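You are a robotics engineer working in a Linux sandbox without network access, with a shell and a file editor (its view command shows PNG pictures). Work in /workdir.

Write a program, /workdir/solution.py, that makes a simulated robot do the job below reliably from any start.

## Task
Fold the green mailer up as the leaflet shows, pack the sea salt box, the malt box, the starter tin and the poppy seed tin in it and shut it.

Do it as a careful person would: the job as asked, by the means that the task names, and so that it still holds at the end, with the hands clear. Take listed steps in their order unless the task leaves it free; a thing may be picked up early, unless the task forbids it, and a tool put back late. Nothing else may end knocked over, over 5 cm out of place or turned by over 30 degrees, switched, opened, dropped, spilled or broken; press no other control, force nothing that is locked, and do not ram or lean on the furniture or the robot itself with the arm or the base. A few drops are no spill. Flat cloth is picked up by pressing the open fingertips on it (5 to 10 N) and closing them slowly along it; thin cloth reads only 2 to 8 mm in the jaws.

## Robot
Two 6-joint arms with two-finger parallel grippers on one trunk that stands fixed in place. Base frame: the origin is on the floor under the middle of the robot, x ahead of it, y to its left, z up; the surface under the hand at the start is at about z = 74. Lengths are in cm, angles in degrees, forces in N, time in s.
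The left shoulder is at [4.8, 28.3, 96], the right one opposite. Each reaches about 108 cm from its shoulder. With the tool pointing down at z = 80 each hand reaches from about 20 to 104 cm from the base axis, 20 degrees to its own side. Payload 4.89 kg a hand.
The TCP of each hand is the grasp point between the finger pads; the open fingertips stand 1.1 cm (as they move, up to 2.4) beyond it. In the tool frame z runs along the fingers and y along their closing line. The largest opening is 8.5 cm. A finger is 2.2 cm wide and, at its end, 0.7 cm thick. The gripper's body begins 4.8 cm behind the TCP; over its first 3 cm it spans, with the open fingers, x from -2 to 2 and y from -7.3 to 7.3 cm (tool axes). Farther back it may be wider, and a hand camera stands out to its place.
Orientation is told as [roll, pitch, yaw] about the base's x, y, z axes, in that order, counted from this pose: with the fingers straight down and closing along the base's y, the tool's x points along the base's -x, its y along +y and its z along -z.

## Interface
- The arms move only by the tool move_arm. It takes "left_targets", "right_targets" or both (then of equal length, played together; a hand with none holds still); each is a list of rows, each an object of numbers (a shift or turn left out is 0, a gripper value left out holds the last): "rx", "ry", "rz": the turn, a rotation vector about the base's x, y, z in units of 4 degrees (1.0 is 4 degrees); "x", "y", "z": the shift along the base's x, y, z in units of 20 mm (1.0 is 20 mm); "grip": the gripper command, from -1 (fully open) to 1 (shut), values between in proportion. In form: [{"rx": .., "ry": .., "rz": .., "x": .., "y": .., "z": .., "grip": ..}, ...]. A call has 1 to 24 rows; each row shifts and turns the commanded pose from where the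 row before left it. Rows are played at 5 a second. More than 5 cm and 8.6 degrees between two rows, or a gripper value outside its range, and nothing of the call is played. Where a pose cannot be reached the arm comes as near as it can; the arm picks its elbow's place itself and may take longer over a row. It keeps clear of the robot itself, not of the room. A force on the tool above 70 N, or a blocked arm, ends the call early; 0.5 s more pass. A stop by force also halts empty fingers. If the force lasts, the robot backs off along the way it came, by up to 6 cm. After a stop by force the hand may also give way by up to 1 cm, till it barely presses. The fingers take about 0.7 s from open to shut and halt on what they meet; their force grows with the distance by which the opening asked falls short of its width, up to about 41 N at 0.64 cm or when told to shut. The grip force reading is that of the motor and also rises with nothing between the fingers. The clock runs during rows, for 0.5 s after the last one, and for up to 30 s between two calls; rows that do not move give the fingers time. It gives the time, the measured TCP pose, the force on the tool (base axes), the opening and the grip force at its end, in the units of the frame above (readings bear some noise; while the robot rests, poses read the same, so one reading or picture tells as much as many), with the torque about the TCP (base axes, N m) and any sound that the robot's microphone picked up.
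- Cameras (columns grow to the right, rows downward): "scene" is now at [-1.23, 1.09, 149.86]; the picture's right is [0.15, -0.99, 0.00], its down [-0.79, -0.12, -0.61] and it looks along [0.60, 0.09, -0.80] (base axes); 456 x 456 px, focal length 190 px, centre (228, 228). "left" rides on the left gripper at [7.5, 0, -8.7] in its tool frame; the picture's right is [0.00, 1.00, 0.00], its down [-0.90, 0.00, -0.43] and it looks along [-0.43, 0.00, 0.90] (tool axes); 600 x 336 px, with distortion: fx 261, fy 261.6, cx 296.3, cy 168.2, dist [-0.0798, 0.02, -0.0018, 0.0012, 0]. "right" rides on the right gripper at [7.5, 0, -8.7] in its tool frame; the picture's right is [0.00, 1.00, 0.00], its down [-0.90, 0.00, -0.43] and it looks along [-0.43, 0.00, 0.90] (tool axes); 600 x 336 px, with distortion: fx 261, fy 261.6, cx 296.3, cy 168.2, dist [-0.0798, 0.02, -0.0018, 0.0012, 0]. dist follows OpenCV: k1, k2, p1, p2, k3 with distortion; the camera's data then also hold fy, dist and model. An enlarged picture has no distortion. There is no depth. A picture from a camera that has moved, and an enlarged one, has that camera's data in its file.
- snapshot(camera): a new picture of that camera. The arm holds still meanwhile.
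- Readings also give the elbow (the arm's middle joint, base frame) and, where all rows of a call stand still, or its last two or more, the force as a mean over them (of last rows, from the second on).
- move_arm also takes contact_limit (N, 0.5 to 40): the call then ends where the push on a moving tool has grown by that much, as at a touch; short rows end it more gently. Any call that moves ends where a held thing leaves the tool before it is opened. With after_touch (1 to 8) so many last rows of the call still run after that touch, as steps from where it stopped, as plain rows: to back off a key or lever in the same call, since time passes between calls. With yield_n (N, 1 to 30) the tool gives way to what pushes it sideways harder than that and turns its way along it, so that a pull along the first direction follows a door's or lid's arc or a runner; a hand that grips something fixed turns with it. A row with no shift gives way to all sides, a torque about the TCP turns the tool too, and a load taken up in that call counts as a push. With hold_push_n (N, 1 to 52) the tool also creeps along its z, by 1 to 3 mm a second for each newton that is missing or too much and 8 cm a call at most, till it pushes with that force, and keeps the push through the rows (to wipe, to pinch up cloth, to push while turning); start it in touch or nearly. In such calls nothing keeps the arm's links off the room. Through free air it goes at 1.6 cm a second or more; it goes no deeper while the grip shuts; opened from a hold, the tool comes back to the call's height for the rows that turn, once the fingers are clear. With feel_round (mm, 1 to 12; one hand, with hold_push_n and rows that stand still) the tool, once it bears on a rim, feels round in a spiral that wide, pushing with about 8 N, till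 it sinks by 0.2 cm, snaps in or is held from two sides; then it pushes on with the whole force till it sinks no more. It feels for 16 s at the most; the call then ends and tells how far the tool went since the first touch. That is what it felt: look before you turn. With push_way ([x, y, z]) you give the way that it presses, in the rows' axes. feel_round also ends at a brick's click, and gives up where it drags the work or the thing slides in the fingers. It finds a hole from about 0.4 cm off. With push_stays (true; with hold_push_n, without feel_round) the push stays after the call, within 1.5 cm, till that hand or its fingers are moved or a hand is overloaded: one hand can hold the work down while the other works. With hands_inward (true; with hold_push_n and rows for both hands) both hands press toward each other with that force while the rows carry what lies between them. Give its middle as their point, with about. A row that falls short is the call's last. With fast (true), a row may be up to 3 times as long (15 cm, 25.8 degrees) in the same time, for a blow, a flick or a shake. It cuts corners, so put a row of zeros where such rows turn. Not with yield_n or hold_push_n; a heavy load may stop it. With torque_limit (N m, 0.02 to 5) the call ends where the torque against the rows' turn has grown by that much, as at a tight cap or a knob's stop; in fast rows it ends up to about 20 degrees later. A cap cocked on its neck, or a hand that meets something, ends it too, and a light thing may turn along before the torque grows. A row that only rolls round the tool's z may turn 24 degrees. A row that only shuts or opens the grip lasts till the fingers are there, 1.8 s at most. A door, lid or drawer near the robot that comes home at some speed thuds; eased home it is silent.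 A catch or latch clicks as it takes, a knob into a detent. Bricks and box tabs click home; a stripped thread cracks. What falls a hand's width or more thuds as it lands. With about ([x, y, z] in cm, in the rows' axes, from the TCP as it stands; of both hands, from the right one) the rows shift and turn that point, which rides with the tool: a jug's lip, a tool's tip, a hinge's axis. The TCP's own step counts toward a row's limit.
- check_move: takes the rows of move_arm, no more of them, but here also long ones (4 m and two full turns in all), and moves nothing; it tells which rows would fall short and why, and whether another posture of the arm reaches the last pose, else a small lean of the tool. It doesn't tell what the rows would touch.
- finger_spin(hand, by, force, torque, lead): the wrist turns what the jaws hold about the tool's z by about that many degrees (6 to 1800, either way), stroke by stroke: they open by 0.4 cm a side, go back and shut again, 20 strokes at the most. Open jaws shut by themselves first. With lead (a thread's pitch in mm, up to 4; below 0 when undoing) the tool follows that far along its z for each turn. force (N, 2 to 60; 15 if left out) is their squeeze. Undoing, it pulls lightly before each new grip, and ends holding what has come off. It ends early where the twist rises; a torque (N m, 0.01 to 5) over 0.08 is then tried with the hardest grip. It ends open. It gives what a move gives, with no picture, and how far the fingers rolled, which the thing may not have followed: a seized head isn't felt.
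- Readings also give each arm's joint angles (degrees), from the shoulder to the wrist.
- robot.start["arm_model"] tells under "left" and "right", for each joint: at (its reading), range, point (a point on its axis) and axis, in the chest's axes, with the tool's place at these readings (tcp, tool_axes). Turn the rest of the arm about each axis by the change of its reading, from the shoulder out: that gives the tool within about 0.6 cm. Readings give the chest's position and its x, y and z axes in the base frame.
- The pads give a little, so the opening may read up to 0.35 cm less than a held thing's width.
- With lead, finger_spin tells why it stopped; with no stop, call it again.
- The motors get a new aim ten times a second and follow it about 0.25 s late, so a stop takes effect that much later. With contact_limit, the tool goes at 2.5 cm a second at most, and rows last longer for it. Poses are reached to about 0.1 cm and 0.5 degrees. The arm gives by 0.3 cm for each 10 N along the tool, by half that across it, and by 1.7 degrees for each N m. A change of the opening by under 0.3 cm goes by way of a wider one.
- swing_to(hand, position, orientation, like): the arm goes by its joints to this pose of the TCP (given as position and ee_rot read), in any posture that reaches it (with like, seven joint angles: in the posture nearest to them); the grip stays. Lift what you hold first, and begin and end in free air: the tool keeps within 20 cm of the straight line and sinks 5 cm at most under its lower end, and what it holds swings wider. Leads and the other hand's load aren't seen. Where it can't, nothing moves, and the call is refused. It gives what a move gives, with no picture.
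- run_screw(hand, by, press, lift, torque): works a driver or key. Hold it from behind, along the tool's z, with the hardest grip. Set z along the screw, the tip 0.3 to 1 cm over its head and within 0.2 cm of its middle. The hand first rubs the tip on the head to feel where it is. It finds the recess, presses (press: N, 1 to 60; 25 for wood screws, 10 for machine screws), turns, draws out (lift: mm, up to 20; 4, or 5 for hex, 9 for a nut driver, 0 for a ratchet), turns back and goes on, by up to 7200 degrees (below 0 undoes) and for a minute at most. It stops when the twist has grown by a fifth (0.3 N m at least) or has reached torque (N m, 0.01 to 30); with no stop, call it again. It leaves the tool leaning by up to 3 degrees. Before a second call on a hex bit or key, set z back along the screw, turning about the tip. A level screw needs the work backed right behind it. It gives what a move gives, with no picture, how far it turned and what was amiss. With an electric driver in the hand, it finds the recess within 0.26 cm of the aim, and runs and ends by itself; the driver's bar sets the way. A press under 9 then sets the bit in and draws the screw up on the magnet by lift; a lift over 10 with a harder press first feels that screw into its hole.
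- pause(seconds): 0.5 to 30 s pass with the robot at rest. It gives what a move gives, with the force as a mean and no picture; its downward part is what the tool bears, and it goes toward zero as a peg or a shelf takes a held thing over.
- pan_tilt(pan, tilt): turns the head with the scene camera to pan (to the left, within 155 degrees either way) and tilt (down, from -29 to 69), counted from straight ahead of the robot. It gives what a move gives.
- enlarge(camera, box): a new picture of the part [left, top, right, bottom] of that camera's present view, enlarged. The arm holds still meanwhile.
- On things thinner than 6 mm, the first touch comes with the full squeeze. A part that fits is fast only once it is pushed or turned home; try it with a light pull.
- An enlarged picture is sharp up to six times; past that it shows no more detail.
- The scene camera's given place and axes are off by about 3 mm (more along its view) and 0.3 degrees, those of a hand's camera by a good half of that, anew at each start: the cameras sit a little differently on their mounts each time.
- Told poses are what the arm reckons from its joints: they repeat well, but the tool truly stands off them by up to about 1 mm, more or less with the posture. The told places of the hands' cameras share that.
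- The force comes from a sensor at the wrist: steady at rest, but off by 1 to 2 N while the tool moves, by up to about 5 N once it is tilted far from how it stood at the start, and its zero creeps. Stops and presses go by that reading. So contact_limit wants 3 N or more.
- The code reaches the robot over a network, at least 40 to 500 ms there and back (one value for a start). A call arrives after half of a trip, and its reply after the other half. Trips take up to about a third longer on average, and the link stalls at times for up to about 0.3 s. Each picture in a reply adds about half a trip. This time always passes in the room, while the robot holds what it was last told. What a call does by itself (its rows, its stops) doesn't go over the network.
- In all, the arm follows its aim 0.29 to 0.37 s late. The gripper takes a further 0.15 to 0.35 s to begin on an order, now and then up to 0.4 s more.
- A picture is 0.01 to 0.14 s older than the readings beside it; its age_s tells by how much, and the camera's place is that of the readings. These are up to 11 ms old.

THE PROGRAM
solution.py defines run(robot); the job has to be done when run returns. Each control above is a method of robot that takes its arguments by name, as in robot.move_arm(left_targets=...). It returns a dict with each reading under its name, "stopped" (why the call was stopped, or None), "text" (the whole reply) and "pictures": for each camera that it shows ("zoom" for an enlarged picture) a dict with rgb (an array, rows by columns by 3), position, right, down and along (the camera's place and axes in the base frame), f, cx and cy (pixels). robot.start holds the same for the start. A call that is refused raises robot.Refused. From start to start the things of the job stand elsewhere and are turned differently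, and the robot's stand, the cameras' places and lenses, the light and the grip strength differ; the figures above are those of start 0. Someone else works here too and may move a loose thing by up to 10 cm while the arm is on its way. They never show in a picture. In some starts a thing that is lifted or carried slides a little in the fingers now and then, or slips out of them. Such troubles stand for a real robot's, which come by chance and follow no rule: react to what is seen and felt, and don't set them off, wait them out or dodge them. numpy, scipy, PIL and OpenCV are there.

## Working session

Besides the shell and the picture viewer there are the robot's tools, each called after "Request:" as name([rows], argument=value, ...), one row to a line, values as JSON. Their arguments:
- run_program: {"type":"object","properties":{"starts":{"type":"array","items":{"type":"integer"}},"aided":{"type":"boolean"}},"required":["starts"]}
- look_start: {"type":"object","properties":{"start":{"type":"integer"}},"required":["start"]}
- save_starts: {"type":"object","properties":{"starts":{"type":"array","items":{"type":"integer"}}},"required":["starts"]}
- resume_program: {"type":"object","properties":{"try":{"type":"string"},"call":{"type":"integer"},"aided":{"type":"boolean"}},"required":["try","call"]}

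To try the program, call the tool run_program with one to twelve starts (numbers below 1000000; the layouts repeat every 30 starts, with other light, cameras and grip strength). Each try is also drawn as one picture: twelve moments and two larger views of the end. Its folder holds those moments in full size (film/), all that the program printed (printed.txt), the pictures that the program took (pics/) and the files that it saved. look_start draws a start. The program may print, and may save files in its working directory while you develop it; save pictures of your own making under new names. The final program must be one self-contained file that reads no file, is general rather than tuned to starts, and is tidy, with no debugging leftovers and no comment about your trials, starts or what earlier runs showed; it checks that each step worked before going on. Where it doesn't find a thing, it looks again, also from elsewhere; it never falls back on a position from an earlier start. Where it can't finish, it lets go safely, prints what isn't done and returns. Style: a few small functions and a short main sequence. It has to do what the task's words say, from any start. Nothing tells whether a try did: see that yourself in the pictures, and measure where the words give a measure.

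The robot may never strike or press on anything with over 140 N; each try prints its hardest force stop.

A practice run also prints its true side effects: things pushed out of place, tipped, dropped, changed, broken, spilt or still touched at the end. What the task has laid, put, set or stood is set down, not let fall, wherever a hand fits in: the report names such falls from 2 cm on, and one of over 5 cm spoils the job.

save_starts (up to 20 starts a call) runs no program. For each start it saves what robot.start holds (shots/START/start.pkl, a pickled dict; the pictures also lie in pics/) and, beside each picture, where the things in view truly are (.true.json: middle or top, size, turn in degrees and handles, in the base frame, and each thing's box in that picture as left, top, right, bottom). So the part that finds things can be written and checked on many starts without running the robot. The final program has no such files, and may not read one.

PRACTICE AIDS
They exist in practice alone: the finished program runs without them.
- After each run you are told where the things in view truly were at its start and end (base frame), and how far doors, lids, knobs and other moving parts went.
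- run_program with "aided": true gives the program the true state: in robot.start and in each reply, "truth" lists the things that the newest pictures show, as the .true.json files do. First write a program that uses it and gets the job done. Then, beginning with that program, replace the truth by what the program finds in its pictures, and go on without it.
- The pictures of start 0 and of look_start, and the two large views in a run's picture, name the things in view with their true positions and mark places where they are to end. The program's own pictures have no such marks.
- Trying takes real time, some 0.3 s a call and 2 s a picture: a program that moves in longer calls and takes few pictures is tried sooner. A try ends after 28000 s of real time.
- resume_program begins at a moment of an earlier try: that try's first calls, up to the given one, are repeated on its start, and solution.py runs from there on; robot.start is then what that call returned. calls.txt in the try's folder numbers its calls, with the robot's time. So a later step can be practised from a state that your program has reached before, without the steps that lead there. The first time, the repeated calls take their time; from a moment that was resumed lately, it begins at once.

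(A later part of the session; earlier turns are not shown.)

Request:
run_program(starts=[933,940,947,954,961,968,975,982,989,996,2000,2007])

```text
start 933: the program ran to its end; ended at 872 s after 388 calls; force stops 0; side effects: none; picture: runs/136_start933/film.png
truly, at the start (base frame, cm): green mailer middle [84.8, 6.6, 74.1], turned 107.0 degrees; sea salt box middle [81.3, 36.2, 74.9], turned -132.0 degrees; green mailer inside top [84.4, 6.4, 74.3], turned 107.0 degrees; malt box middle [81.0, -30.3, 74.9], turned -109.0 degrees; starter tin middle [99.5, 38.4, 74.9], turned 44.0 degrees; poppy seed tin middle [80.5, -20.4, 74.9], turned -87.0 degrees; green mailer right lid wing middle [65.7, 11.7, 74.1], turned to 0.0 degrees (shut 90.0, open 0.0); green mailer right back ear middle [73.6, 15.0, 74.1], turned to 0.0 degrees (shut 90.0, open 0.0); green mailer right inner wall middle [79.3, 24.8, 74.1], turned to 0.0 degrees (shut 90.0, open 0.0); green mailer right wall top middle [80.2, 21.7, 74.1], turned to 0.0 degrees (shut 90.0, open 0.0); green mailer right outer wall middle [81.2, 18.4, 74.1], turned to -0.0 degrees (shut 90.0, open 0.0); green mailer left lid wing middle [71.8, -8.3, 74.1], turned to 0.0 degrees (shut 90.0, open 0.0); green mailer lid middle [68.8, 1.7, 74.1], turned to -0.0 degrees (shut 90.0, open 0.0); green mailer tuck flap middle [61.2, -0.6, 74.1], turned to -0.0 degrees (shut 90.0, open 0.0); blue handle middle [75.9, 51.0, 77.0], turned 0.0 degrees; green mailer back wall middle [76.7, 4.1, 74.1], turned to -0.0 degrees (shut 90.0, open 0.0)
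truly, at the end (base frame, cm): green mailer middle [78.6, 0.0, 74.1], turned -95.0 degrees; sea salt box middle [78.9, 2.9, 75.2], turned 175.0 degrees; green mailer inside top [79.0, 0.0, 74.3], turned -95.0 degrees; malt box middle [78.6, -2.8, 75.2], turned 176.0 degrees; starter tin middle [78.8, 3.5, 77.1], turned 40.0 degrees; green mailer left wall top middle [79.3, 9.0, 80.3], turned to 82.7 degrees (shut 90.0, open 0.0); green mailer right wall top middle [77.9, -9.0, 80.3], turned to 82.3 degrees (shut 90.0, open 0.0); green mailer left front ear middle [76.3, 9.2, 77.1], turned to 89.5 degrees (shut 90.0, open 0.0); green mailer right front ear middle [74.8, -8.7, 77.1], turned to 89.5 degrees (shut 90.0, open 0.0); green mailer left outer wall middle [79.4, 9.3, 77.2], turned to 89.6 degrees (shut 90.0, open 0.0); green mailer right outer wall middle [77.8, -9.3, 77.2], turned to 89.6 degrees (shut 90.0, open 0.0); green mailer left inner wall middle [79.3, 8.6, 77.3], turned to 96.5 degrees (shut 90.0, open 0.0); green mailer left lid wing middle [79.4, 8.2, 77.8], turned to 89.0 degrees (shut 90.0, open 0.0); green mailer right inner wall middle [77.9, -8.6, 77.3], turned to 97.0 degrees (shut 90.0, open 0.0); green mailer right lid wing middle [78.0, -8.2, 77.8], turned to 90.0 degrees (shut 90.0, open 0.0); blue handle middle [75.9, 51.0, 77.0], turned 0.0 degrees
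truly, parts that move: green mailer right lid wing turns from 90 (shut) to 0 (open) degrees: 0 at the start, 0 to 160.5 on the way, 90 at the end; green mailer right back ear turns from 90 (shut) to 0 (open) degrees: 0 at the start, -69.9 to 158.6 on the way, 89.5 at the end; green mailer right inner wall turns from 90 (shut) to 0 (open) degrees: 0 at the start, 0 to 109.7 on the way, 97 at the end; green mailer right wall top turns from 90 (shut) to 0 (open) degrees: 0 at the start, -0.6 to 82.3 on the way, 82.3 at the end; green mailer right outer wall turns from 90 (shut) to 0 (open) degrees: -0 at the start, -0.1 to 90.4 on the way, 89.6 at the end; green mailer left lid wing turns from 90 (shut) to 0 (open) degrees: 0 at the start, 0 to 155.1 on the way, 89 at the end; green mailer lid turns from 90 (shut) to 0 (open) degrees: -0 at the start, -5.8 to 92.3 on the way, 91.3 at the end; green mailer tuck flap turns from 90 (shut) to 0 (open) degrees: -0 at the start, -0 to 113.8 on the way, 88.3 at the end
The mailer is folded, packed and shut.

start 940: the program ran to its end; ended at 720 s after 361 calls; force stops 0; side effects: none; picture: runs/136_start940/film.png
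truly, at the start (base frame, cm): green mailer middle [85.6, 6.6, 74.1], turned 125.0 degrees; sea salt box middle [93.9, 28.1, 74.9], turned 15.0 degrees; green mailer inside top [85.3, 6.4, 74.3], turned 125.0 degrees; malt box middle [96.2, -38.6, 74.9], turned -29.0 degrees; starter tin middle [76.7, 33.5, 74.9], turned -53.0 degrees; poppy seed tin middle [82.2, -42.7, 74.9], turned -77.0 degrees; green mailer right inner wall middle [74.5, 22.2, 74.1], turned to 0.0 degrees (shut 90.0, open 0.0); green mailer right wall top middle [76.5, 19.5, 74.1], turned to 0.0 degrees (shut 90.0, open 0.0); blue handle middle [75.9, 41.0, 77.0], turned 0.0 degrees; green mailer right back ear middle [72.2, 11.0, 74.1], turned to 0.0 degrees (shut 90.0, open 0.0); green mailer right outer wall middle [78.4, 16.7, 74.1], turned to -0.0 degrees (shut 90.0, open 0.0); green mailer right lid wing middle [65.9, 5.4, 74.1], turned to 0.0 degrees (shut 90.0, open 0.0); green mailer tuck flap middle [65.5, -7.7, 74.1], turned to -0.0 degrees (shut 90.0, open 0.0); green mailer left lid wing middle [78.0, -11.6, 74.1], turned to 0.0 degrees (shut 90.0, open 0.0); yellow handle middle [74.9, 49.5, 77.0], turned 0.0 degrees; green mailer right front ear middle [85.8, 20.7, 74.1], turned to -0.0 degrees (shut 90.0, open 0.0)
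truly, at the end (base frame, cm): green mailer middle [78.7, -1.9, 74.1], turned -91.0 degrees; sea salt box middle [79.0, 1.0, 75.2], turned -2.0 degrees; green mailer inside top [79.1, -1.9, 74.3], turned -91.0 degrees; malt box middle [78.6, -4.9, 75.2], turned -1.0 degrees; starter tin middle [79.0, 1.3, 77.1], turned -118.0 degrees; blue handle middle [75.9, 41.0, 77.0], turned 0.0 degrees; green mailer left wall top middle [78.9, 7.1, 80.3], turned to 87.4 degrees (shut 90.0, open 0.0); green mailer right wall top middle [78.6, -10.9, 80.3], turned to 82.8 degrees (shut 90.0, open 0.0); green mailer left front ear middle [75.9, 7.2, 77.1], turned to 89.5 degrees (shut 90.0, open 0.0); green mailer right front ear middle [75.5, -10.9, 77.1], turned to 89.5 degrees (shut 90.0, open 0.0); green mailer left outer wall middle [78.9, 7.4, 77.2], turned to 89.5 degrees (shut 90.0, open 0.0); green mailer right outer wall middle [78.5, -11.3, 77.2], turned to 89.6 degrees (shut 90.0, open 0.0); green mailer left inner wall middle [78.9, 6.7, 77.3], turned to 91.9 degrees (shut 90.0, open 0.0); green mailer left lid wing middle [79.0, 6.3, 77.8], turned to 89.0 degrees (shut 90.0, open 0.0); green mailer right inner wall middle [78.6, -10.5, 77.3], turned to 96.5 degrees (shut 90.0, open 0.0); red handle middle [85.9, 40.0, 77.0], turned 0.0 degrees
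truly, parts that move: green mailer right inner wall turns from 90 (shut) to 0 (open) degrees: 0 at the start, 0 to 107.8 on the way, 96.5 at the end; green mailer right wall top turns from 90 (shut) to 0 (open) degrees: 0 at the start, 0 to 98.6 on the way, 82.8 at the end; green mailer right back ear turns from 90 (shut) to 0 (open) degrees: 0 at the start, -66.2 to 157.7 on the way, 89.5 at the end; green mailer right outer wall turns from 90 (shut) to 0 (open) degrees: -0 at the start, -0.1 to 90 on the way, 89.6 at the end; green mailer right lid wing turns from 90 (shut) to 0 (open) degrees: 0 at the start, 0 to 163.2 on the way, 92.1 at the end; green mailer tuck flap turns from 90 (shut) to 0 (open) degrees: -0 at the start, -0 to 112.3 on the way, 88.3 at the end; green mailer left lid wing turns from 90 (shut) to 0 (open) degrees: 0 at the start, 0 to 158.4 on the way, 89 at the end; green mailer right front ear turns from 90 (shut) to 0 (open) degrees: -0 at the start, -0.1 to 166.3 on the way, 89.5 at the end
The mailer is folded, packed and shut.

start 947: the program ran to its end; ended at 662 s after 338 calls; force stops 0; side effects: none; picture: runs/136_start947/film.png
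truly, at the start (base frame, cm): green mailer middle [72.4, -7.9, 74.1], turned -62.0 degrees; sea salt box middle [84.9, 20.6, 74.9], turned 119.0 degrees; green mailer inside top [72.7, -7.7, 74.3], turned -62.0 degrees; malt box middle [98.4, -26.7, 74.9], turned -133.0 degrees; starter tin middle [73.3, 24.3, 74.9], turned -1.0 degrees; poppy seed tin middle [74.2, -36.5, 74.9], turned -15.0 degrees; blue handle middle [70.9, 36.0, 77.0], turned 0.0 degrees; green mailer left inner wall middle [63.5, 9.0, 74.1], turned to 0.0 degrees (shut 90.0, open 0.0); yellow handle middle [69.9, 44.5, 77.0], turned 0.0 degrees; green mailer right front ear middle [70.3, -21.8, 74.1], turned to -0.0 degrees (shut 90.0, open 0.0); red handle middle [80.9, 35.0, 77.0], turned 0.0 degrees; green mailer left wall top middle [65.0, 6.1, 74.1], turned to 0.0 degrees (shut 90.0, open 0.0); green mailer front wall middle [64.9, -11.8, 74.1], turned to 0.0 degrees (shut 90.0, open 0.0); green mailer left outer wall middle [66.6, 3.1, 74.1], turned to -0.0 degrees (shut 90.0, open 0.0); green mailer left back ear middle [74.4, 6.1, 74.1], turned to 0.0 degrees (shut 90.0, open 0.0); green handle middle [79.9, 43.5, 77.0], turned 0.0 degrees
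truly, at the end (base frame, cm): green mailer middle [73.5, -6.4, 74.1], turned -91.0 degrees; sea salt box middle [73.7, -3.6, 75.2], turned 179.0 degrees; green mailer inside top [73.9, -6.4, 74.3], turned -91.0 degrees; malt box middle [74.0, -9.4, 75.2], turned -180.0 degrees; starter tin middle [73.7, -3.2, 77.1], turned -2.0 degrees; blue handle middle [70.9, 36.0, 77.0], turned 0.0 degrees; green mailer left wall top middle [73.8, 2.6, 80.3], turned to 83.4 degrees (shut 90.0, open 0.0); green mailer right wall top middle [73.3, -15.4, 80.3], turned to 86.1 degrees (shut 90.0, open 0.0); green mailer left front ear middle [70.7, 2.7, 77.1], turned to 89.5 degrees (shut 90.0, open 0.0); green mailer right front ear middle [70.2, -15.3, 77.1], turned to 89.5 degrees (shut 90.0, open 0.0); green mailer left outer wall middle [73.8, 3.0, 77.2], turned to 89.6 degrees (shut 90.0, open 0.0); green mailer right outer wall middle [73.3, -15.7, 77.2], turned to 89.6 degrees (shut 90.0, open 0.0); green mailer left inner wall middle [73.8, 2.3, 77.3], turned to 95.8 degrees (shut 90.0, open 0.0); red handle middle [80.9, 35.0, 77.0], turned 0.0 degrees; green mailer left lid wing middle [73.8, 1.9, 77.8], turned to 89.0 degrees (shut 90.0, open 0.0); green mailer right inner wall middle [73.3, -15.0, 77.3], turned to 93.2 degrees (shut 90.0, open 0.0)
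truly, parts that move: green mailer left inner wall turns from 90 (shut) to 0 (open) degrees: 0 at the start, 0 to 109.1 on the way, 95.8 at the end; green mailer right front ear turns from 90 (shut) to 0 (open) degrees: -0 at the start, -0 to 167 on the way, 89.5 at the end; green mailer left wall top turns from 90 (shut) to 0 (open) degrees: 0 at the start, -0.6 to 99.2 on the way, 83.4 at the end; green mailer front wall turns from 90 (shut) to 0 (open) degrees: 0 at the start, -2.9 to 89.8 on the way, 89.2 at the end; green mailer left outer wall turns from 90 (shut) to 0 (open) degrees: -0 at the start, -0 to 90.3 on the way, 89.6 at the end; green mailer left back ear turns from 90 (shut) to 0 (open) degrees: 0 at the start, -64.2 to 159.5 on the way, 89.5 at the end; green mailer right inner wall turns from 90 (shut) to 0 (open) degrees: 0 at the start, 0 to 98.7 on the way, 93.2 at the end; green mailer right wall top turns from 90 (shut) to 0 (open) degrees: 0 at the start, 0 to 97.6 on the way, 86.1 at the end
The mailer is folded, packed and shut.

start 954: the program ran to its end; ended at 803 s after 419 calls; force stops 0; side effects: none; picture: runs/136_start954/film.png
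truly, at the start (base frame, cm): green mailer middle [87.2, 2.8, 74.1], turned 71.0 degrees; sea salt box middle [87.1, 32.6, 74.9], turned 88.0 degrees; green mailer inside top [86.8, 2.9, 74.3], turned 71.0 degrees; malt box middle [74.9, -23.4, 74.9], turned -82.0 degrees; starter tin middle [70.0, 31.5, 74.9], turned 13.0 degrees; poppy seed tin middle [88.7, -35.2, 74.9], turned 128.0 degrees; blue handle middle [75.9, 41.0, 77.0], turned 0.0 degrees; green mailer right lid wing middle [74.8, 18.3, 74.1], turned to 0.0 degrees (shut 90.0, open 0.0); red handle middle [85.9, 40.0, 77.0], turned 0.0 degrees; yellow handle middle [74.9, 49.5, 77.0], turned 0.0 degrees; green mailer right back ear middle [83.1, 16.3, 74.1], turned to 0.0 degrees (shut 90.0, open 0.0); green mailer tuck flap middle [63.9, 11.0, 74.1], turned to -0.0 degrees (shut 90.0, open 0.0); green mailer lid middle [71.4, 8.4, 74.1], turned to -0.0 degrees (shut 90.0, open 0.0); green handle middle [84.9, 48.5, 77.0], turned 0.0 degrees; green mailer back wall middle [79.2, 5.6, 74.1], turned to -0.0 degrees (shut 90.0, open 0.0); green mailer right inner wall middle [93.6, 20.8, 74.1], turned to 0.0 degrees (shut 90.0, open 0.0)
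truly, at the end (base frame, cm): green mailer middle [78.3, -1.5, 74.1], turned -90.0 degrees; sea salt box middle [78.1, 1.5, 75.2], turned 0.0 degrees; green mailer inside top [78.7, -1.5, 74.3], turned -90.0 degrees; malt box middle [78.7, -4.4, 75.2], turned 0.0 degrees; starter tin middle [78.4, 2.1, 77.1], turned 12.0 degrees; poppy seed tin middle [78.6, -4.8, 77.1], turned 123.0 degrees; blue handle middle [75.9, 41.0, 77.0], turned 0.0 degrees; green mailer left wall top middle [78.3, 7.6, 80.3], turned to 84.2 degrees (shut 90.0, open 0.0); green mailer right wall top middle [78.2, -10.5, 80.3], turned to 83.2 degrees (shut 90.0, open 0.0); green mailer left front ear middle [75.2, 7.6, 77.1], turned to 89.5 degrees (shut 90.0, open 0.0); green mailer right front ear middle [75.2, -10.5, 77.1], turned to 89.5 degrees (shut 90.0, open 0.0); green mailer left outer wall middle [78.3, 7.9, 77.2], turned to 89.6 degrees (shut 90.0, open 0.0); green mailer right outer wall middle [78.2, -10.8, 77.2], turned to 89.6 degrees (shut 90.0, open 0.0); green mailer left inner wall middle [78.3, 7.2, 77.3], turned to 95.1 degrees (shut 90.0, open 0.0); green mailer left lid wing middle [78.4, 6.8, 77.8], turned to 89.0 degrees (shut 90.0, open 0.0); green mailer right inner wall middle [78.3, -10.1, 77.3], turned to 96.1 degrees (shut 90.0, open 0.0)
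truly, parts that move: green mailer right lid wing turns from 90 (shut) to 0 (open) degrees: 0 at the start, -0.2 to 162.1 on the way, 92.8 at the end; green mailer right back ear turns from 90 (shut) to 0 (open) degrees: 0 at the start, -66.6 to 158.3 on the way, 89.5 at the end; green mailer tuck flap turns from 90 (shut) to 0 (open) degrees: -0 at the start, -0 to 113.2 on the way, 88.3 at the end; green mailer lid turns from 90 (shut) to 0 (open) degrees: -0 at the start, -5.2 to 91.9 on the way, 91.3 at the end; green mailer back wall turns from 90 (shut) to 0 (open) degrees: -0 at the start, -0.2 to 160.2 on the way, 91.3 at the end; green mailer right inner wall turns from 90 (shut) to 0 (open) degrees: 0 at the start, 0 to 99.3 on the way, 96.1 at the end; green mailer left lid wing turns from 90 (shut) to 0 (open) degrees: 0 at the start, 0 to 158 on the way, 89 at the end; green mailer right outer wall turns from 90 (shut) to 0 (open) degrees: -0 at the start, -0 to 90.3 on the way, 89.6 at the end
The mailer is folded, packed and shut.

start 961: the program ran to its end; ended at 779 s after 332 calls; force stops 0; side effects: none; picture: runs/136_start961/film.png
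truly, at the start (base frame, cm): green mailer middle [76.0, 1.8, 74.1], turned -56.0 degrees; sea salt box middle [84.5, 37.1, 74.9], turned 141.0 degrees; green mailer inside top [76.4, 2.0, 74.3], turned -56.0 degrees; malt box middle [97.6, -17.8, 74.9], turned 30.0 degrees; starter tin middle [74.8, 37.0, 74.9], turned 115.0 degrees; poppy seed tin middle [76.0, -28.5, 74.9], turned 123.0 degrees; green mailer left inner wall middle [65.3, 17.6, 74.1], turned to 0.0 degrees (shut 90.0, open 0.0); green mailer left wall top middle [67.2, 14.8, 74.1], turned to 0.0 degrees (shut 90.0, open 0.0); blue handle middle [70.9, 46.0, 77.0], turned 0.0 degrees; green mailer left outer wall middle [69.1, 12.0, 74.1], turned to -0.0 degrees (shut 90.0, open 0.0); green mailer left front ear middle [62.8, 6.5, 74.1], turned to -0.0 degrees (shut 90.0, open 0.0); green mailer left back ear middle [76.6, 15.8, 74.1], turned to 0.0 degrees (shut 90.0, open 0.0); yellow handle middle [69.9, 54.5, 77.0], turned 0.0 degrees; red handle middle [80.9, 45.0, 77.0], turned 0.0 degrees; green mailer front wall middle [69.0, -3.0, 74.1], turned to 0.0 degrees (shut 90.0, open 0.0); green mailer right front ear middle [75.5, -12.3, 74.1], turned to -0.0 degrees (shut 90.0, open 0.0)
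truly, at the end (base frame, cm): green mailer middle [73.4, 3.1, 74.1], turned -94.0 degrees; sea salt box middle [73.8, 5.9, 75.2], turned 176.0 degrees; green mailer inside top [73.8, 3.0, 74.3], turned -94.0 degrees; malt box middle [73.7, 0.1, 75.2], turned -3.0 degrees; starter tin middle [73.9, 6.5, 77.1], turned 96.0 degrees; blue handle middle [70.9, 46.0, 77.0], turned 0.0 degrees; green mailer left wall top middle [73.9, 12.1, 80.3], turned to 80.3 degrees (shut 90.0, open 0.0); green mailer right wall top middle [72.8, -5.9, 80.3], turned to 86.1 degrees (shut 90.0, open 0.0); green mailer left front ear middle [70.9, 12.3, 77.1], turned to 89.5 degrees (shut 90.0, open 0.0); green mailer right front ear middle [69.7, -5.7, 77.1], turned to 89.5 degrees (shut 90.0, open 0.0); green mailer left outer wall middle [74.0, 12.4, 77.2], turned to 89.6 degrees (shut 90.0, open 0.0); red handle middle [80.9, 45.0, 77.0], turned 0.0 degrees; green mailer right outer wall middle [72.8, -6.3, 77.2], turned to 89.6 degrees (shut 90.0, open 0.0); green mailer left inner wall middle [73.9, 11.7, 77.4], turned to 98.9 degrees (shut 90.0, open 0.0); green mailer left lid wing middle [74.0, 11.3, 77.8], turned to 89.0 degrees (shut 90.0, open 0.0); green mailer right inner wall middle [72.8, -5.6, 77.3], turned to 93.2 degrees (shut 90.0, open 0.0)
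truly, parts that move: green mailer left inner wall turns from 90 (shut) to 0 (open) degrees: 0 at the start, 0 to 109.3 on the way, 98.9 at the end; green mailer left wall top turns from 90 (shut) to 0 (open) degrees: 0 at the start, 0 to 99.3 on the way, 80.3 at the end; green mailer left outer wall turns from 90 (shut) to 0 (open) degrees: -0 at the start, -0 to 90.4 on the way, 89.6 at the end; green mailer left front ear turns from 90 (shut) to 0 (open) degrees: -0 at the start, -0 to 166.1 on the way, 89.5 at the end; green mailer left back ear turns from 90 (shut) to 0 (open) degrees: 0 at the start, -58.9 to 159.2 on the way, 89.5 at the end; green mailer front wall turns from 90 (shut) to 0 (open) degrees: 0 at the start, -2.9 to 90.2 on the way, 89.2 at the end; green mailer right front ear turns from 90 (shut) to 0 (open) degrees: -0 at the start, -0 to 167.6 on the way, 89.5 at the end; green mailer back wall turns from 90 (shut) to 0 (open) degrees: -0 at the start, -0.3 to 157.7 on the way, 91.3 at the end
The mailer is folded, packed and shut.

start 968: the program ran to its end; ended at 798 s after 375 calls; force stops 0; side effects: none; picture: runs/136_start968/film.png
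truly, at the start (base frame, cm): green mailer middle [80.4, -3.9, 74.1], turned -169.0 degrees; sea salt box middle [74.1, 32.6, 74.9], turned -142.0 degrees; green mailer inside top [80.5, -4.3, 74.3], turned -169.0 degrees; malt box middle [65.5, -22.2, 74.9], turned -44.0 degrees; starter tin middle [65.8, 34.2, 74.9], turned 65.0 degrees; poppy seed tin middle [66.6, -30.8, 74.9], turned -8.0 degrees; blue handle middle [70.9, 46.0, 77.0], turned 0.0 degrees; red handle middle [80.9, 45.0, 77.0], turned 0.0 degrees; green mailer right lid wing middle [73.3, -22.4, 74.1], turned to 0.0 degrees (shut 90.0, open 0.0); yellow handle middle [69.9, 54.5, 77.0], turned 0.0 degrees; green mailer tuck flap middle [85.0, -28.2, 74.1], turned to -0.0 degrees (shut 90.0, open 0.0); carrying post middle [91.4, 51.0, 80.8], turned -90.0 degrees; green handle middle [79.9, 53.5, 77.0], turned 0.0 degrees; green mailer right back ear middle [70.8, -14.2, 74.1], turned to 0.0 degrees (shut 90.0, open 0.0); green mailer lid middle [83.5, -20.4, 74.1], turned to -0.0 degrees (shut 90.0, open 0.0); green mailer back wall middle [82.0, -12.3, 74.1], turned to -0.0 degrees (shut 90.0, open 0.0)
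truly, at the end (base frame, cm): green mailer middle [73.3, -2.2, 74.1], turned -90.0 degrees; sea salt box middle [73.6, 0.8, 75.2], turned 179.0 degrees; green mailer inside top [73.7, -2.2, 74.3], turned -90.0 degrees; malt box middle [73.8, -5.3, 75.2], turned 3.0 degrees; starter tin middle [73.3, 1.3, 77.1], turned 69.0 degrees; green mailer left wall top middle [73.3, 6.9, 80.3], turned to 83.8 degrees (shut 90.0, open 0.0); green mailer right wall top middle [73.2, -11.2, 80.3], turned to 85.5 degrees (shut 90.0, open 0.0); green mailer left front ear middle [70.2, 6.9, 77.1], turned to 89.5 degrees (shut 90.0, open 0.0); green mailer right front ear middle [70.2, -11.2, 77.1], turned to 89.5 degrees (shut 90.0, open 0.0); green mailer left outer wall middle [73.3, 7.2, 77.2], turned to 89.6 degrees (shut 90.0, open 0.0); green mailer right outer wall middle [73.2, -11.5, 77.2], turned to 89.6 degrees (shut 90.0, open 0.0); green mailer left inner wall middle [73.3, 6.5, 77.3], turned to 95.5 degrees (shut 90.0, open 0.0); green mailer left lid wing middle [73.4, 6.1, 77.8], turned to 89.0 degrees (shut 90.0, open 0.0); green mailer right inner wall middle [73.2, -10.8, 77.3], turned to 93.8 degrees (shut 90.0, open 0.0); green mailer right lid wing middle [73.3, -10.2, 77.8], turned to 93.3 degrees (shut 90.0, open 0.0); blue handle middle [70.9, 46.0, 77.0], turned 0.0 degrees
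truly, parts that move: green mailer right lid wing turns from 90 (shut) to 0 (open) degrees: 0 at the start, 0 to 165.3 on the way, 93.3 at the end; green mailer tuck flap turns from 90 (shut) to 0 (open) degrees: -0 at the start, -0 to 111.7 on the way, 88.3 at the end; green mailer right back ear turns from 90 (shut) to 0 (open) degrees: 0 at the start, -69.2 to 158.6 on the way, 89.5 at the end; green mailer lid turns from 90 (shut) to 0 (open) degrees: -0 at the start, -5 to 91.4 on the way, 91.3 at the end; green mailer back wall turns from 90 (shut) to 0 (open) degrees: -0 at the start, -0.2 to 160.6 on the way, 91.3 at the end; green mailer right outer wall turns from 90 (shut) to 0 (open) degrees: -0 at the start, -0 to 89.9 on the way, 89.6 at the end; green mailer right wall top turns from 90 (shut) to 0 (open) degrees: -0 at the start, -0 to 98.6 on the way, 85.5 at the end; green mailer right inner wall turns from 90 (shut) to 0 (open) degrees: -0 at the start, -0 to 109.7 on the way, 93.8 at the end
The mailer is folded, packed and shut.

start 975: the program ran to its end; ended at 747 s after 368 calls; force stops 0; side effects: none; picture: runs/136_start975/film.png
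truly, at the start (base frame, cm): green mailer middle [74.9, -10.8, 74.1], turned -111.0 degrees; sea salt box middle [85.9, 18.6, 74.9], turned 160.0 degrees; green mailer inside top [75.3, -10.9, 74.3], turned -111.0 degrees; malt box middle [73.2, -38.1, 74.9], turned 157.0 degrees; starter tin middle [69.2, 27.4, 74.9], turned -33.0 degrees; poppy seed tin middle [101.4, -38.0, 74.9], turned 55.0 degrees; green mailer right inner wall middle [68.1, -28.6, 74.1], turned to 0.0 degrees (shut 90.0, open 0.0); green mailer left front ear middle [71.2, 2.8, 74.1], turned to -0.0 degrees (shut 90.0, open 0.0); green mailer right wall top middle [69.3, -25.5, 74.1], turned to 0.0 degrees (shut 90.0, open 0.0); green mailer right outer wall middle [70.5, -22.3, 74.1], turned to -0.0 degrees (shut 90.0, open 0.0); green mailer right front ear middle [63.1, -18.4, 74.1], turned to -0.0 degrees (shut 90.0, open 0.0); blue handle middle [70.9, 36.0, 77.0], turned 0.0 degrees; green mailer front wall middle [67.0, -7.8, 74.1], turned to 0.0 degrees (shut 90.0, open 0.0); green mailer left wall top middle [80.5, 4.0, 74.1], turned to 0.0 degrees (shut 90.0, open 0.0); green mailer left inner wall middle [81.7, 7.1, 74.1], turned to 0.0 degrees (shut 90.0, open 0.0); green mailer left outer wall middle [79.3, 0.8, 74.1], turned to -0.0 degrees (shut 90.0, open 0.0)
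truly, at the end (base frame, cm): green mailer middle [74.0, -9.6, 74.1], turned -91.0 degrees; sea salt box middle [74.1, -6.5, 75.2], turned -180.0 degrees; green mailer inside top [74.4, -9.6, 74.3], turned -91.0 degrees; malt box middle [74.1, -12.6, 75.2], turned 179.0 degrees; starter tin middle [74.1, -6.2, 77.1], turned -64.0 degrees; green mailer left wall top middle [74.2, -0.6, 80.2], turned to 93.8 degrees (shut 90.0, open 0.0); green mailer right wall top middle [73.9, -18.6, 80.3], turned to 82.2 degrees (shut 90.0, open 0.0); green mailer left front ear middle [71.1, -0.6, 77.1], turned to 89.5 degrees (shut 90.0, open 0.0); blue handle middle [70.9, 36.0, 77.0], turned 0.0 degrees; green mailer right front ear middle [70.8, -18.6, 77.1], turned to 89.5 degrees (shut 90.0, open 0.0); green mailer left outer wall middle [74.2, -0.3, 77.2], turned to 89.6 degrees (shut 90.0, open 0.0); green mailer right outer wall middle [73.9, -19.0, 77.2], turned to 89.6 degrees (shut 90.0, open 0.0); green mailer left inner wall middle [74.2, -1.0, 77.2], turned to 85.5 degrees (shut 90.0, open 0.0); green mailer left lid wing middle [74.3, -1.4, 77.8], turned to 89.0 degrees (shut 90.0, open 0.0); green mailer right inner wall middle [73.9, -18.3, 77.3], turned to 97.1 degrees (shut 90.0, open 0.0); green mailer right lid wing middle [74.0, -17.7, 77.8], turned to 94.0 degrees (shut 90.0, open 0.0)
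truly, parts that move: green mailer right inner wall turns from 90 (shut) to 0 (open) degrees: 0 at the start, 0 to 109.7 on the way, 97.1 at the end; green mailer left front ear turns from 90 (shut) to 0 (open) degrees: -0 at the start, -0 to 166.7 on the way, 89.5 at the end; green mailer right wall top turns from 90 (shut) to 0 (open) degrees: 0 at the start, 0 to 99 on the way, 82.2 at the end; green mailer right outer wall turns from 90 (shut) to 0 (open) degrees: -0 at the start, -0 to 90.3 on the way, 89.6 at the end; green mailer right front ear turns from 90 (shut) to 0 (open) degrees: -0 at the start, -0 to 167.1 on the way, 89.5 at the end; green mailer front wall turns from 90 (shut) to 0 (open) degrees: 0 at the start, -2.9 to 89.5 on the way, 89.2 at the end; green mailer left wall top turns from 90 (shut) to 0 (open) degrees: 0 at the start, -0.5 to 99 on the way, 93.8 at the end; green mailer left inner wall turns from 90 (shut) to 0 (open) degrees: 0 at the start, 0 to 109.5 on the way, 85.5 at the end
The mailer is folded, packed and shut.

start 982: the program ran to its end; ended at 734 s after 349 calls; force stops 0; side effects: none; picture: runs/136_start982/film.png
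truly, at the start (base frame, cm): green mailer middle [72.0, -8.6, 74.1], turned -97.0 degrees; sea salt box middle [85.0, 26.3, 74.9], turned -107.0 degrees; green mailer inside top [72.4, -8.7, 74.3], turned -97.0 degrees; malt box middle [89.0, -40.3, 74.9], turned -107.0 degrees; starter tin middle [94.1, 10.9, 74.9], turned 95.0 degrees; poppy seed tin middle [69.2, -41.5, 74.9], turned 11.0 degrees; green mailer left front ear middle [65.1, 3.7, 74.1], turned to -0.0 degrees (shut 90.0, open 0.0); green mailer left inner wall middle [74.3, 10.3, 74.1], turned to 0.0 degrees (shut 90.0, open 0.0); green mailer right inner wall middle [69.6, -27.6, 74.1], turned to 0.0 degrees (shut 90.0, open 0.0); green mailer left wall top middle [73.9, 7.0, 74.1], turned to 0.0 degrees (shut 90.0, open 0.0); green mailer right wall top middle [70.0, -24.3, 74.1], turned to 0.0 degrees (shut 90.0, open 0.0); green mailer left outer wall middle [73.5, 3.7, 74.1], turned to -0.0 degrees (shut 90.0, open 0.0); green mailer right outer wall middle [70.5, -20.9, 74.1], turned to -0.0 degrees (shut 90.0, open 0.0); green mailer right front ear middle [62.3, -18.9, 74.1], turned to -0.0 degrees (shut 90.0, open 0.0); green mailer front wall middle [63.6, -7.6, 74.1], turned to 0.0 degrees (shut 90.0, open 0.0); green mailer right back ear middle [78.8, -20.9, 74.1], turned to 0.0 degrees (shut 90.0, open 0.0)
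truly, at the end (base frame, cm): green mailer middle [73.4, -6.9, 74.1], turned -92.0 degrees; sea salt box middle [73.7, -4.1, 75.2], turned 178.0 degrees; green mailer inside top [73.8, -6.9, 74.3], turned -92.0 degrees; malt box middle [73.5, -9.8, 75.2], turned 180.0 degrees; starter tin middle [73.6, -3.4, 77.1], turned 98.0 degrees; blue handle middle [70.9, 36.0, 77.0], turned 0.0 degrees; green mailer left wall top middle [73.7, 2.1, 80.3], turned to 85.1 degrees (shut 90.0, open 0.0); green mailer right wall top middle [73.1, -15.9, 80.3], turned to 83.1 degrees (shut 90.0, open 0.0); green mailer left front ear middle [70.6, 2.2, 77.1], turned to 89.5 degrees (shut 90.0, open 0.0); green mailer right front ear middle [70.1, -15.8, 77.1], turned to 89.5 degrees (shut 90.0, open 0.0); green mailer left outer wall middle [73.7, 2.4, 77.2], turned to 89.6 degrees (shut 90.0, open 0.0); green mailer right outer wall middle [73.1, -16.3, 77.2], turned to 89.6 degrees (shut 90.0, open 0.0); green mailer left inner wall middle [73.7, 1.7, 77.3], turned to 94.2 degrees (shut 90.0, open 0.0); green mailer left lid wing middle [73.8, 1.3, 77.8], turned to 89.0 degrees (shut 90.0, open 0.0); green mailer right inner wall middle [73.1, -15.6, 77.3], turned to 96.2 degrees (shut 90.0, open 0.0); green mailer right lid wing middle [73.2, -15.0, 77.8], turned to 93.8 degrees (shut 90.0, open 0.0)
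truly, parts that move: green mailer left front ear turns from 90 (shut) to 0 (open) degrees: -0 at the start, -0 to 168.8 on the way, 89.5 at the end; green mailer left inner wall turns from 90 (shut) to 0 (open) degrees: 0 at the start, 0 to 108.9 on the way, 94.2 at the end; green mailer right inner wall turns from 90 (shut) to 0 (open) degrees: 0 at the start, 0 to 109.5 on the way, 96.2 at the end; green mailer left wall top turns from 90 (shut) to 0 (open) degrees: 0 at the start, -0.5 to 99.2 on the way, 85.1 at the end; green mailer right wall top turns from 90 (shut) to 0 (open) degrees: 0 at the start, 0 to 99 on the way, 83.1 at the end; green mailer left outer wall turns from 90 (shut) to 0 (open) degrees: -0 at the start, -0 to 90.3 on the way, 89.6 at the end; green mailer right outer wall turns from 90 (shut) to 0 (open) degrees: -0 at the start, -0 to 90.3 on the way, 89.6 at the end; green mailer right front ear turns from 90 (shut) to 0 (open) degrees: -0 at the start, -0 to 167.1 on the way, 89.5 at the end
The mailer is folded, packed and shut.

start 989: the program ran to its end; ended at 691 s after 358 calls; force stops 0; side effects: none; picture: runs/136_start989/film.png
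truly, at the start (base frame, cm): green mailer middle [71.7, -2.0, 74.1], turned -108.0 degrees; sea salt box middle [83.9, 25.4, 74.9], turned -82.0 degrees; green mailer inside top [72.1, -2.2, 74.3], turned -108.0 degrees; malt box middle [85.7, -37.2, 74.9], turned 107.0 degrees; starter tin middle [66.4, 22.0, 74.9], turned 131.0 degrees; poppy seed tin middle [76.4, -37.3, 74.9], turned -77.0 degrees; blue handle middle [70.9, 41.0, 77.0], turned 0.0 degrees; red handle middle [80.9, 40.0, 77.0], turned 0.0 degrees; green mailer left inner wall middle [77.5, 16.2, 74.1], turned to 0.0 degrees (shut 90.0, open 0.0); green mailer right inner wall middle [66.0, -20.3, 74.1], turned to 0.0 degrees (shut 90.0, open 0.0); yellow handle middle [69.9, 49.5, 77.0], turned 0.0 degrees; green mailer left front ear middle [67.2, 11.3, 74.1], turned to -0.0 degrees (shut 90.0, open 0.0); green mailer left wall top middle [76.5, 13.0, 74.1], turned to 0.0 degrees (shut 90.0, open 0.0); green mailer right wall top middle [67.0, -17.1, 74.1], turned to 0.0 degrees (shut 90.0, open 0.0); green handle middle [79.9, 48.5, 77.0], turned 0.0 degrees; green mailer left outer wall middle [75.4, 9.8, 74.1], turned to -0.0 degrees (shut 90.0, open 0.0)
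truly, at the end (base frame, cm): green mailer middle [73.9, -5.7, 74.1], turned -90.0 degrees; sea salt box middle [74.5, -2.6, 75.2], turned -1.0 degrees; green mailer inside top [74.3, -5.7, 74.3], turned -90.0 degrees; malt box middle [74.2, -8.7, 75.2], turned -179.0 degrees; starter tin middle [74.2, -2.2, 77.1], turned 139.0 degrees; green mailer left wall top middle [73.8, 3.3, 80.3], turned to 81.7 degrees (shut 90.0, open 0.0); green mailer right wall top middle [73.9, -14.8, 80.3], turned to 81.8 degrees (shut 90.0, open 0.0); green mailer left front ear middle [70.7, 3.2, 77.1], turned to 89.5 degrees (shut 90.0, open 0.0); green mailer right front ear middle [70.9, -14.8, 77.1], turned to 89.5 degrees (shut 90.0, open 0.0); green mailer left outer wall middle [73.8, 3.6, 77.2], turned to 89.6 degrees (shut 90.0, open 0.0); green mailer right outer wall middle [73.9, -15.1, 77.2], turned to 89.6 degrees (shut 90.0, open 0.0); green mailer left inner wall middle [73.8, 2.9, 77.4], turned to 97.6 degrees (shut 90.0, open 0.0); green mailer left lid wing middle [73.9, 2.5, 77.8], turned to 89.0 degrees (shut 90.0, open 0.0); green mailer right inner wall middle [73.9, -14.4, 77.4], turned to 97.5 degrees (shut 90.0, open 0.0); blue handle middle [70.9, 41.0, 77.0], turned 0.0 degrees; green mailer right lid wing middle [74.0, -13.9, 77.8], turned to 92.2 degrees (shut 90.0, open 0.0)
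truly, parts that move: green mailer left inner wall turns from 90 (shut) to 0 (open) degrees: 0 at the start, 0 to 109.5 on the way, 97.6 at the end; green mailer right inner wall turns from 90 (shut) to 0 (open) degrees: 0 at the start, 0 to 104 on the way, 97.5 at the end; green mailer left front ear turns from 90 (shut) to 0 (open) degrees: -0 at the start, -0 to 166.2 on the way, 89.5 at the end; green mailer left wall top turns from 90 (shut) to 0 (open) degrees: 0 at the start, -0.7 to 99 on the way, 81.7 at the end; green mailer right wall top turns from 90 (shut) to 0 (open) degrees: 0 at the start, 0 to 98.2 on the way, 81.8 at the end; green mailer left outer wall turns from 90 (shut) to 0 (open) degrees: -0 at the start, -0 to 90.4 on the way, 89.6 at the end; green mailer right outer wall turns from 90 (shut) to 0 (open) degrees: -0 at the start, -0 to 89.8 on the way, 89.6 at the end; green mailer right back ear turns from 90 (shut) to 0 (open) degrees: 0 at the start, -70.2 to 158.7 on the way, 89.5 at the end
The mailer is folded, packed and shut.

start 996: the program ran to its end; ended at 762 s after 373 calls; force stops 0; side effects: none; picture: runs/136_start996/film.png
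truly, at the start (base frame, cm): green mailer middle [76.6, -12.7, 74.1], turned -56.0 degrees; sea salt box middle [72.1, 14.5, 74.9], turned 76.0 degrees; green mailer inside top [76.9, -12.5, 74.3], turned -56.0 degrees; malt box middle [100.1, -34.4, 74.9], turned 43.0 degrees; starter tin middle [85.0, 14.9, 74.9], turned 38.0 degrees; poppy seed tin middle [76.3, -41.1, 74.9], turned 7.0 degrees; green mailer right front ear middle [75.9, -26.8, 74.1], turned to -0.0 degrees (shut 90.0, open 0.0); green mailer front wall middle [69.6, -17.4, 74.1], turned to 0.0 degrees (shut 90.0, open 0.0); green mailer left inner wall middle [66.0, 3.2, 74.1], turned to 0.0 degrees (shut 90.0, open 0.0); green mailer left wall top middle [67.8, 0.4, 74.1], turned to 0.0 degrees (shut 90.0, open 0.0); green mailer left front ear middle [63.3, -7.8, 74.1], turned to -0.0 degrees (shut 90.0, open 0.0); green mailer right outer wall middle [83.4, -23.0, 74.1], turned to -0.0 degrees (shut 90.0, open 0.0); green mailer left outer wall middle [69.7, -2.4, 74.1], turned to -0.0 degrees (shut 90.0, open 0.0); green mailer right wall top middle [85.3, -25.8, 74.1], turned to 0.0 degrees (shut 90.0, open 0.0); blue handle middle [70.9, 36.0, 77.0], turned 0.0 degrees; green mailer right inner wall middle [87.2, -28.6, 74.1], turned to 0.0 degrees (shut 90.0, open 0.0)
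truly, at the end (base frame, cm): green mailer middle [73.3, -8.6, 74.1], turned -91.0 degrees; sea salt box middle [73.7, -5.4, 75.2], turned 0.0 degrees; green mailer inside top [73.7, -8.6, 74.3], turned -91.0 degrees; malt box middle [73.5, -11.6, 75.2], turned 1.0 degrees; starter tin middle [73.6, -5.0, 77.1], turned 42.0 degrees; green mailer left wall top middle [73.4, 0.4, 80.2], turned to 93.8 degrees (shut 90.0, open 0.0); blue handle middle [70.9, 36.0, 77.0], turned 0.0 degrees; green mailer right wall top middle [73.2, -17.7, 80.3], turned to 83.0 degrees (shut 90.0, open 0.0); green mailer left front ear middle [70.4, 0.4, 77.1], turned to 89.5 degrees (shut 90.0, open 0.0); green mailer right front ear middle [70.2, -17.6, 77.1], turned to 89.5 degrees (shut 90.0, open 0.0); green mailer left outer wall middle [73.4, 0.7, 77.2], turned to 89.6 degrees (shut 90.0, open 0.0); green mailer right outer wall middle [73.2, -18.0, 77.2], turned to 89.6 degrees (shut 90.0, open 0.0); green mailer left inner wall middle [73.4, 0.0, 77.2], turned to 85.5 degrees (shut 90.0, open 0.0); green mailer left lid wing middle [73.5, -0.4, 77.8], turned to 89.0 degrees (shut 90.0, open 0.0); green mailer right inner wall middle [73.2, -17.3, 77.3], turned to 96.3 degrees (shut 90.0, open 0.0); green mailer right lid wing middle [73.3, -16.7, 77.8], turned to 93.1 degrees (shut 90.0, open 0.0)
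truly, parts that move: green mailer right front ear turns from 90 (shut) to 0 (open) degrees: -0 at the start, -0 to 167.2 on the way, 89.5 at the end; green mailer front wall turns from 90 (shut) to 0 (open) degrees: 0 at the start, -3 to 90.1 on the way, 89.2 at the end; green mailer left inner wall turns from 90 (shut) to 0 (open) degrees: 0 at the start, 0 to 110.2 on the way, 85.5 at the end; green mailer left wall top turns from 90 (shut) to 0 (open) degrees: 0 at the start, -0.5 to 99 on the way, 93.8 at the end; green mailer left front ear turns from 90 (shut) to 0 (open) degrees: -0 at the start, -0 to 166 on the way, 89.5 at the end; green mailer right outer wall turns from 90 (shut) to 0 (open) degrees: -0 at the start, -0 to 90.3 on the way, 89.6 at the end; green mailer left outer wall turns from 90 (shut) to 0 (open) degrees: -0 at the start, -0 to 90.2 on the way, 89.6 at the end; green mailer right wall top turns from 90 (shut) to 0 (open) degrees: 0 at the start, 0 to 99.2 on the way, 83 at the end
The mailer is folded, packed and shut.

start 2000: the program ran to its end; ended at 792 s after 403 calls; force stops 0; side effects: none; picture: runs/136_start2000/film.png
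truly, at the start (base frame, cm): green mailer middle [76.1, -5.8, 74.1], turned -115.0 degrees; sea salt box middle [72.1, 31.0, 74.9], turned -129.0 degrees; green mailer inside top [76.5, -5.9, 74.3], turned -115.0 degrees; malt box middle [86.9, -35.5, 74.9], turned 171.0 degrees; starter tin middle [89.8, 23.2, 74.9], turned 129.0 degrees; poppy seed tin middle [101.3, -34.0, 74.9], turned 5.0 degrees; blue handle middle [75.9, 41.0, 77.0], turned 0.0 degrees; green mailer right inner wall middle [68.1, -23.1, 74.1], turned to 0.0 degrees (shut 90.0, open 0.0); green mailer right wall top middle [69.5, -20.1, 74.1], turned to 0.0 degrees (shut 90.0, open 0.0); green mailer right outer wall middle [70.9, -17.0, 74.1], turned to -0.0 degrees (shut 90.0, open 0.0); green mailer right back ear middle [78.9, -19.6, 74.1], turned to 0.0 degrees (shut 90.0, open 0.0); yellow handle middle [74.9, 49.5, 77.0], turned 0.0 degrees; green mailer right front ear middle [63.8, -12.6, 74.1], turned to -0.0 degrees (shut 90.0, open 0.0); red handle middle [85.9, 40.0, 77.0], turned 0.0 degrees; green mailer left front ear middle [73.3, 8.0, 74.1], turned to -0.0 degrees (shut 90.0, open 0.0); green mailer right lid wing middle [87.0, -22.2, 74.1], turned to 0.0 degrees (shut 90.0, open 0.0)
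truly, at the end (base frame, cm): green mailer middle [78.6, -4.0, 74.1], turned -93.0 degrees; sea salt box middle [79.3, -1.1, 75.2], turned 176.0 degrees; green mailer inside top [79.0, -4.0, 74.3], turned -93.0 degrees; malt box middle [78.9, -6.9, 75.2], turned 178.0 degrees; starter tin middle [79.3, -0.5, 77.1], turned 131.0 degrees; green mailer left wall top middle [79.1, 5.0, 80.3], turned to 82.6 degrees (shut 90.0, open 0.0); blue handle middle [75.9, 41.0, 77.0], turned 0.0 degrees; green mailer right wall top middle [78.1, -13.0, 80.3], turned to 82.4 degrees (shut 90.0, open 0.0); green mailer left front ear middle [76.0, 5.1, 77.1], turned to 89.5 degrees (shut 90.0, open 0.0); green mailer right front ear middle [75.1, -12.8, 77.1], turned to 89.5 degrees (shut 90.0, open 0.0); green mailer left outer wall middle [79.1, 5.3, 77.2], turned to 89.6 degrees (shut 90.0, open 0.0); green mailer right outer wall middle [78.1, -13.4, 77.2], turned to 89.6 degrees (shut 90.0, open 0.0); green mailer left inner wall middle [79.1, 4.6, 77.3], turned to 96.7 degrees (shut 90.0, open 0.0); green mailer left lid wing middle [79.1, 4.2, 77.8], turned to 89.0 degrees (shut 90.0, open 0.0); green mailer right inner wall middle [78.1, -12.6, 77.3], turned to 96.9 degrees (shut 90.0, open 0.0); green mailer right lid wing middle [78.3, -12.1, 77.8], turned to 93.6 degrees (shut 90.0, open 0.0)
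truly, parts that move: green mailer right inner wall turns from 90 (shut) to 0 (open) degrees: 0 at the start, 0 to 109.6 on the way, 96.9 at the end; green mailer right wall top turns from 90 (shut) to 0 (open) degrees: 0 at the start, 0 to 99 on the way, 82.4 at the end; green mailer right outer wall turns from 90 (shut) to 0 (open) degrees: -0 at the start, -0 to 90.3 on the way, 89.6 at the end; green mailer right back ear turns from 90 (shut) to 0 (open) degrees: 0 at the start, -68.2 to 159.4 on the way, 89.5 at the end; green mailer right front ear turns from 90 (shut) to 0 (open) degrees: -0 at the start, -0 to 168.4 on the way, 89.5 at the end; green mailer left front ear turns from 90 (shut) to 0 (open) degrees: -0 at the start, -0 to 165.9 on the way, 89.5 at the end; green mailer right lid wing turns from 90 (shut) to 0 (open) degrees: 0 at the start, -0.1 to 165.1 on the way, 93.6 at the end; green mailer back wall turns from 90 (shut) to 0 (open) degrees: -0 at the start, -0.2 to 160.6 on the way, 91.3 at the end
The mailer is folded, packed and shut.

start 2007: the program ran to its end; ended at 793 s after 403 calls; force stops 0; side effects: none; picture: runs/136_start2007/film.png
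truly, at the start (base frame, cm): green mailer middle [82.5, 7.1, 74.1], turned 58.0 degrees; sea salt box middle [84.7, 31.1, 74.9], turned 159.0 degrees; green mailer inside top [82.2, 7.3, 74.3], turned 58.0 degrees; malt box middle [90.8, -29.1, 74.9], turned -41.0 degrees; starter tin middle [78.8, 39.1, 74.9], turned 97.0 degrees; poppy seed tin middle [76.1, -28.5, 74.9], turned 124.0 degrees; green mailer tuck flap middle [61.6, 20.2, 74.1], turned to -0.0 degrees (shut 90.0, open 0.0); blue handle middle [75.9, 51.0, 77.0], turned 0.0 degrees; green mailer right lid wing middle [73.8, 24.8, 74.1], turned to 0.0 degrees (shut 90.0, open 0.0); green mailer lid middle [68.3, 16.0, 74.1], turned to -0.0 degrees (shut 90.0, open 0.0); yellow handle middle [74.9, 59.5, 77.0], turned 0.0 degrees; green mailer left inner wall middle [72.4, -9.1, 74.1], turned to 0.0 degrees (shut 90.0, open 0.0); red handle middle [85.9, 50.0, 77.0], turned 0.0 degrees; green mailer right back ear middle [81.5, 21.1, 74.1], turned to 0.0 degrees (shut 90.0, open 0.0); green mailer left wall top middle [74.1, -6.3, 74.1], turned to 0.0 degrees (shut 90.0, open 0.0); green mailer left back ear middle [69.4, 1.9, 74.1], turned to 0.0 degrees (shut 90.0, open 0.0)
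truly, at the end (base frame, cm): green mailer middle [78.9, 1.6, 74.1], turned -93.0 degrees; sea salt box middle [79.2, 5.0, 75.2], turned 179.0 degrees; green mailer inside top [79.3, 1.6, 74.3], turned -93.0 degrees; malt box middle [78.8, -1.1, 75.2], turned -1.0 degrees; starter tin middle [78.8, 5.2, 77.1], turned 90.0 degrees; green mailer left wall top middle [79.3, 10.7, 80.2], turned to 93.9 degrees (shut 90.0, open 0.0); green mailer right wall top middle [78.5, -7.4, 80.3], turned to 81.2 degrees (shut 90.0, open 0.0); green mailer left front ear middle [76.2, 10.8, 77.1], turned to 89.5 degrees (shut 90.0, open 0.0); green mailer right front ear middle [75.4, -7.2, 77.1], turned to 89.5 degrees (shut 90.0, open 0.0); green mailer left outer wall middle [79.3, 11.0, 77.2], turned to 89.6 degrees (shut 90.0, open 0.0); green mailer right outer wall middle [78.5, -7.7, 77.2], turned to 89.6 degrees (shut 90.0, open 0.0); green mailer left inner wall middle [79.3, 10.3, 77.2], turned to 85.4 degrees (shut 90.0, open 0.0); green mailer left lid wing middle [79.3, 9.9, 77.8], turned to 89.0 degrees (shut 90.0, open 0.0); green mailer right inner wall middle [78.5, -7.0, 77.4], turned to 98.1 degrees (shut 90.0, open 0.0); green mailer right lid wing middle [78.6, -6.4, 77.8], turned to 94.3 degrees (shut 90.0, open 0.0); blue handle middle [75.9, 51.0, 77.0], turned 0.0 degrees
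truly, parts that move: green mailer tuck flap turns from 90 (shut) to 0 (open) degrees: -0 at the start, -0 to 110.7 on the way, 88.3 at the end; green mailer right lid wing turns from 90 (shut) to 0 (open) degrees: 0 at the start, -0.1 to 162.3 on the way, 94.3 at the end; green mailer lid turns from 90 (shut) to 0 (open) degrees: -0 at the start, -5.1 to 91.9 on the way, 91.3 at the end; green mailer left inner wall turns from 90 (shut) to 0 (open) degrees: 0 at the start, 0 to 103.9 on the way, 85.4 at the end; green mailer right back ear turns from 90 (shut) to 0 (open) degrees: 0 at the start, -64.9 to 158.1 on the way, 89.5 at the end; green mailer left wall top turns from 90 (shut) to 0 (open) degrees: 0 at the start, 0 to 99.2 on the way, 93.9 at the end; green mailer left back ear turns from 90 (shut) to 0 (open) degrees: 0 at the start, -64.9 to 158.2 on the way, 89.5 at the end; green mailer back wall turns from 90 (shut) to 0 (open) degrees: -0 at the start, -0.3 to 159.6 on the way, 91.3 at the end
The mailer is folded, packed and shut.
```

```bash
cd /workdir; cmp solution.py final_135.py && echo same; ls -d runs/136_*; ls runs/$(ls runs | grep '^136_' | head -1)
```

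```text
same
runs/136_start2000
runs/136_start2007
runs/136_start933
runs/136_start940
runs/136_start947
runs/136_start954
runs/136_start961
runs/136_start968
runs/136_start975
runs/136_start982
runs/136_start989
runs/136_start996
calls.txt
film
film.png
pics
printed.txt
solution.py
```

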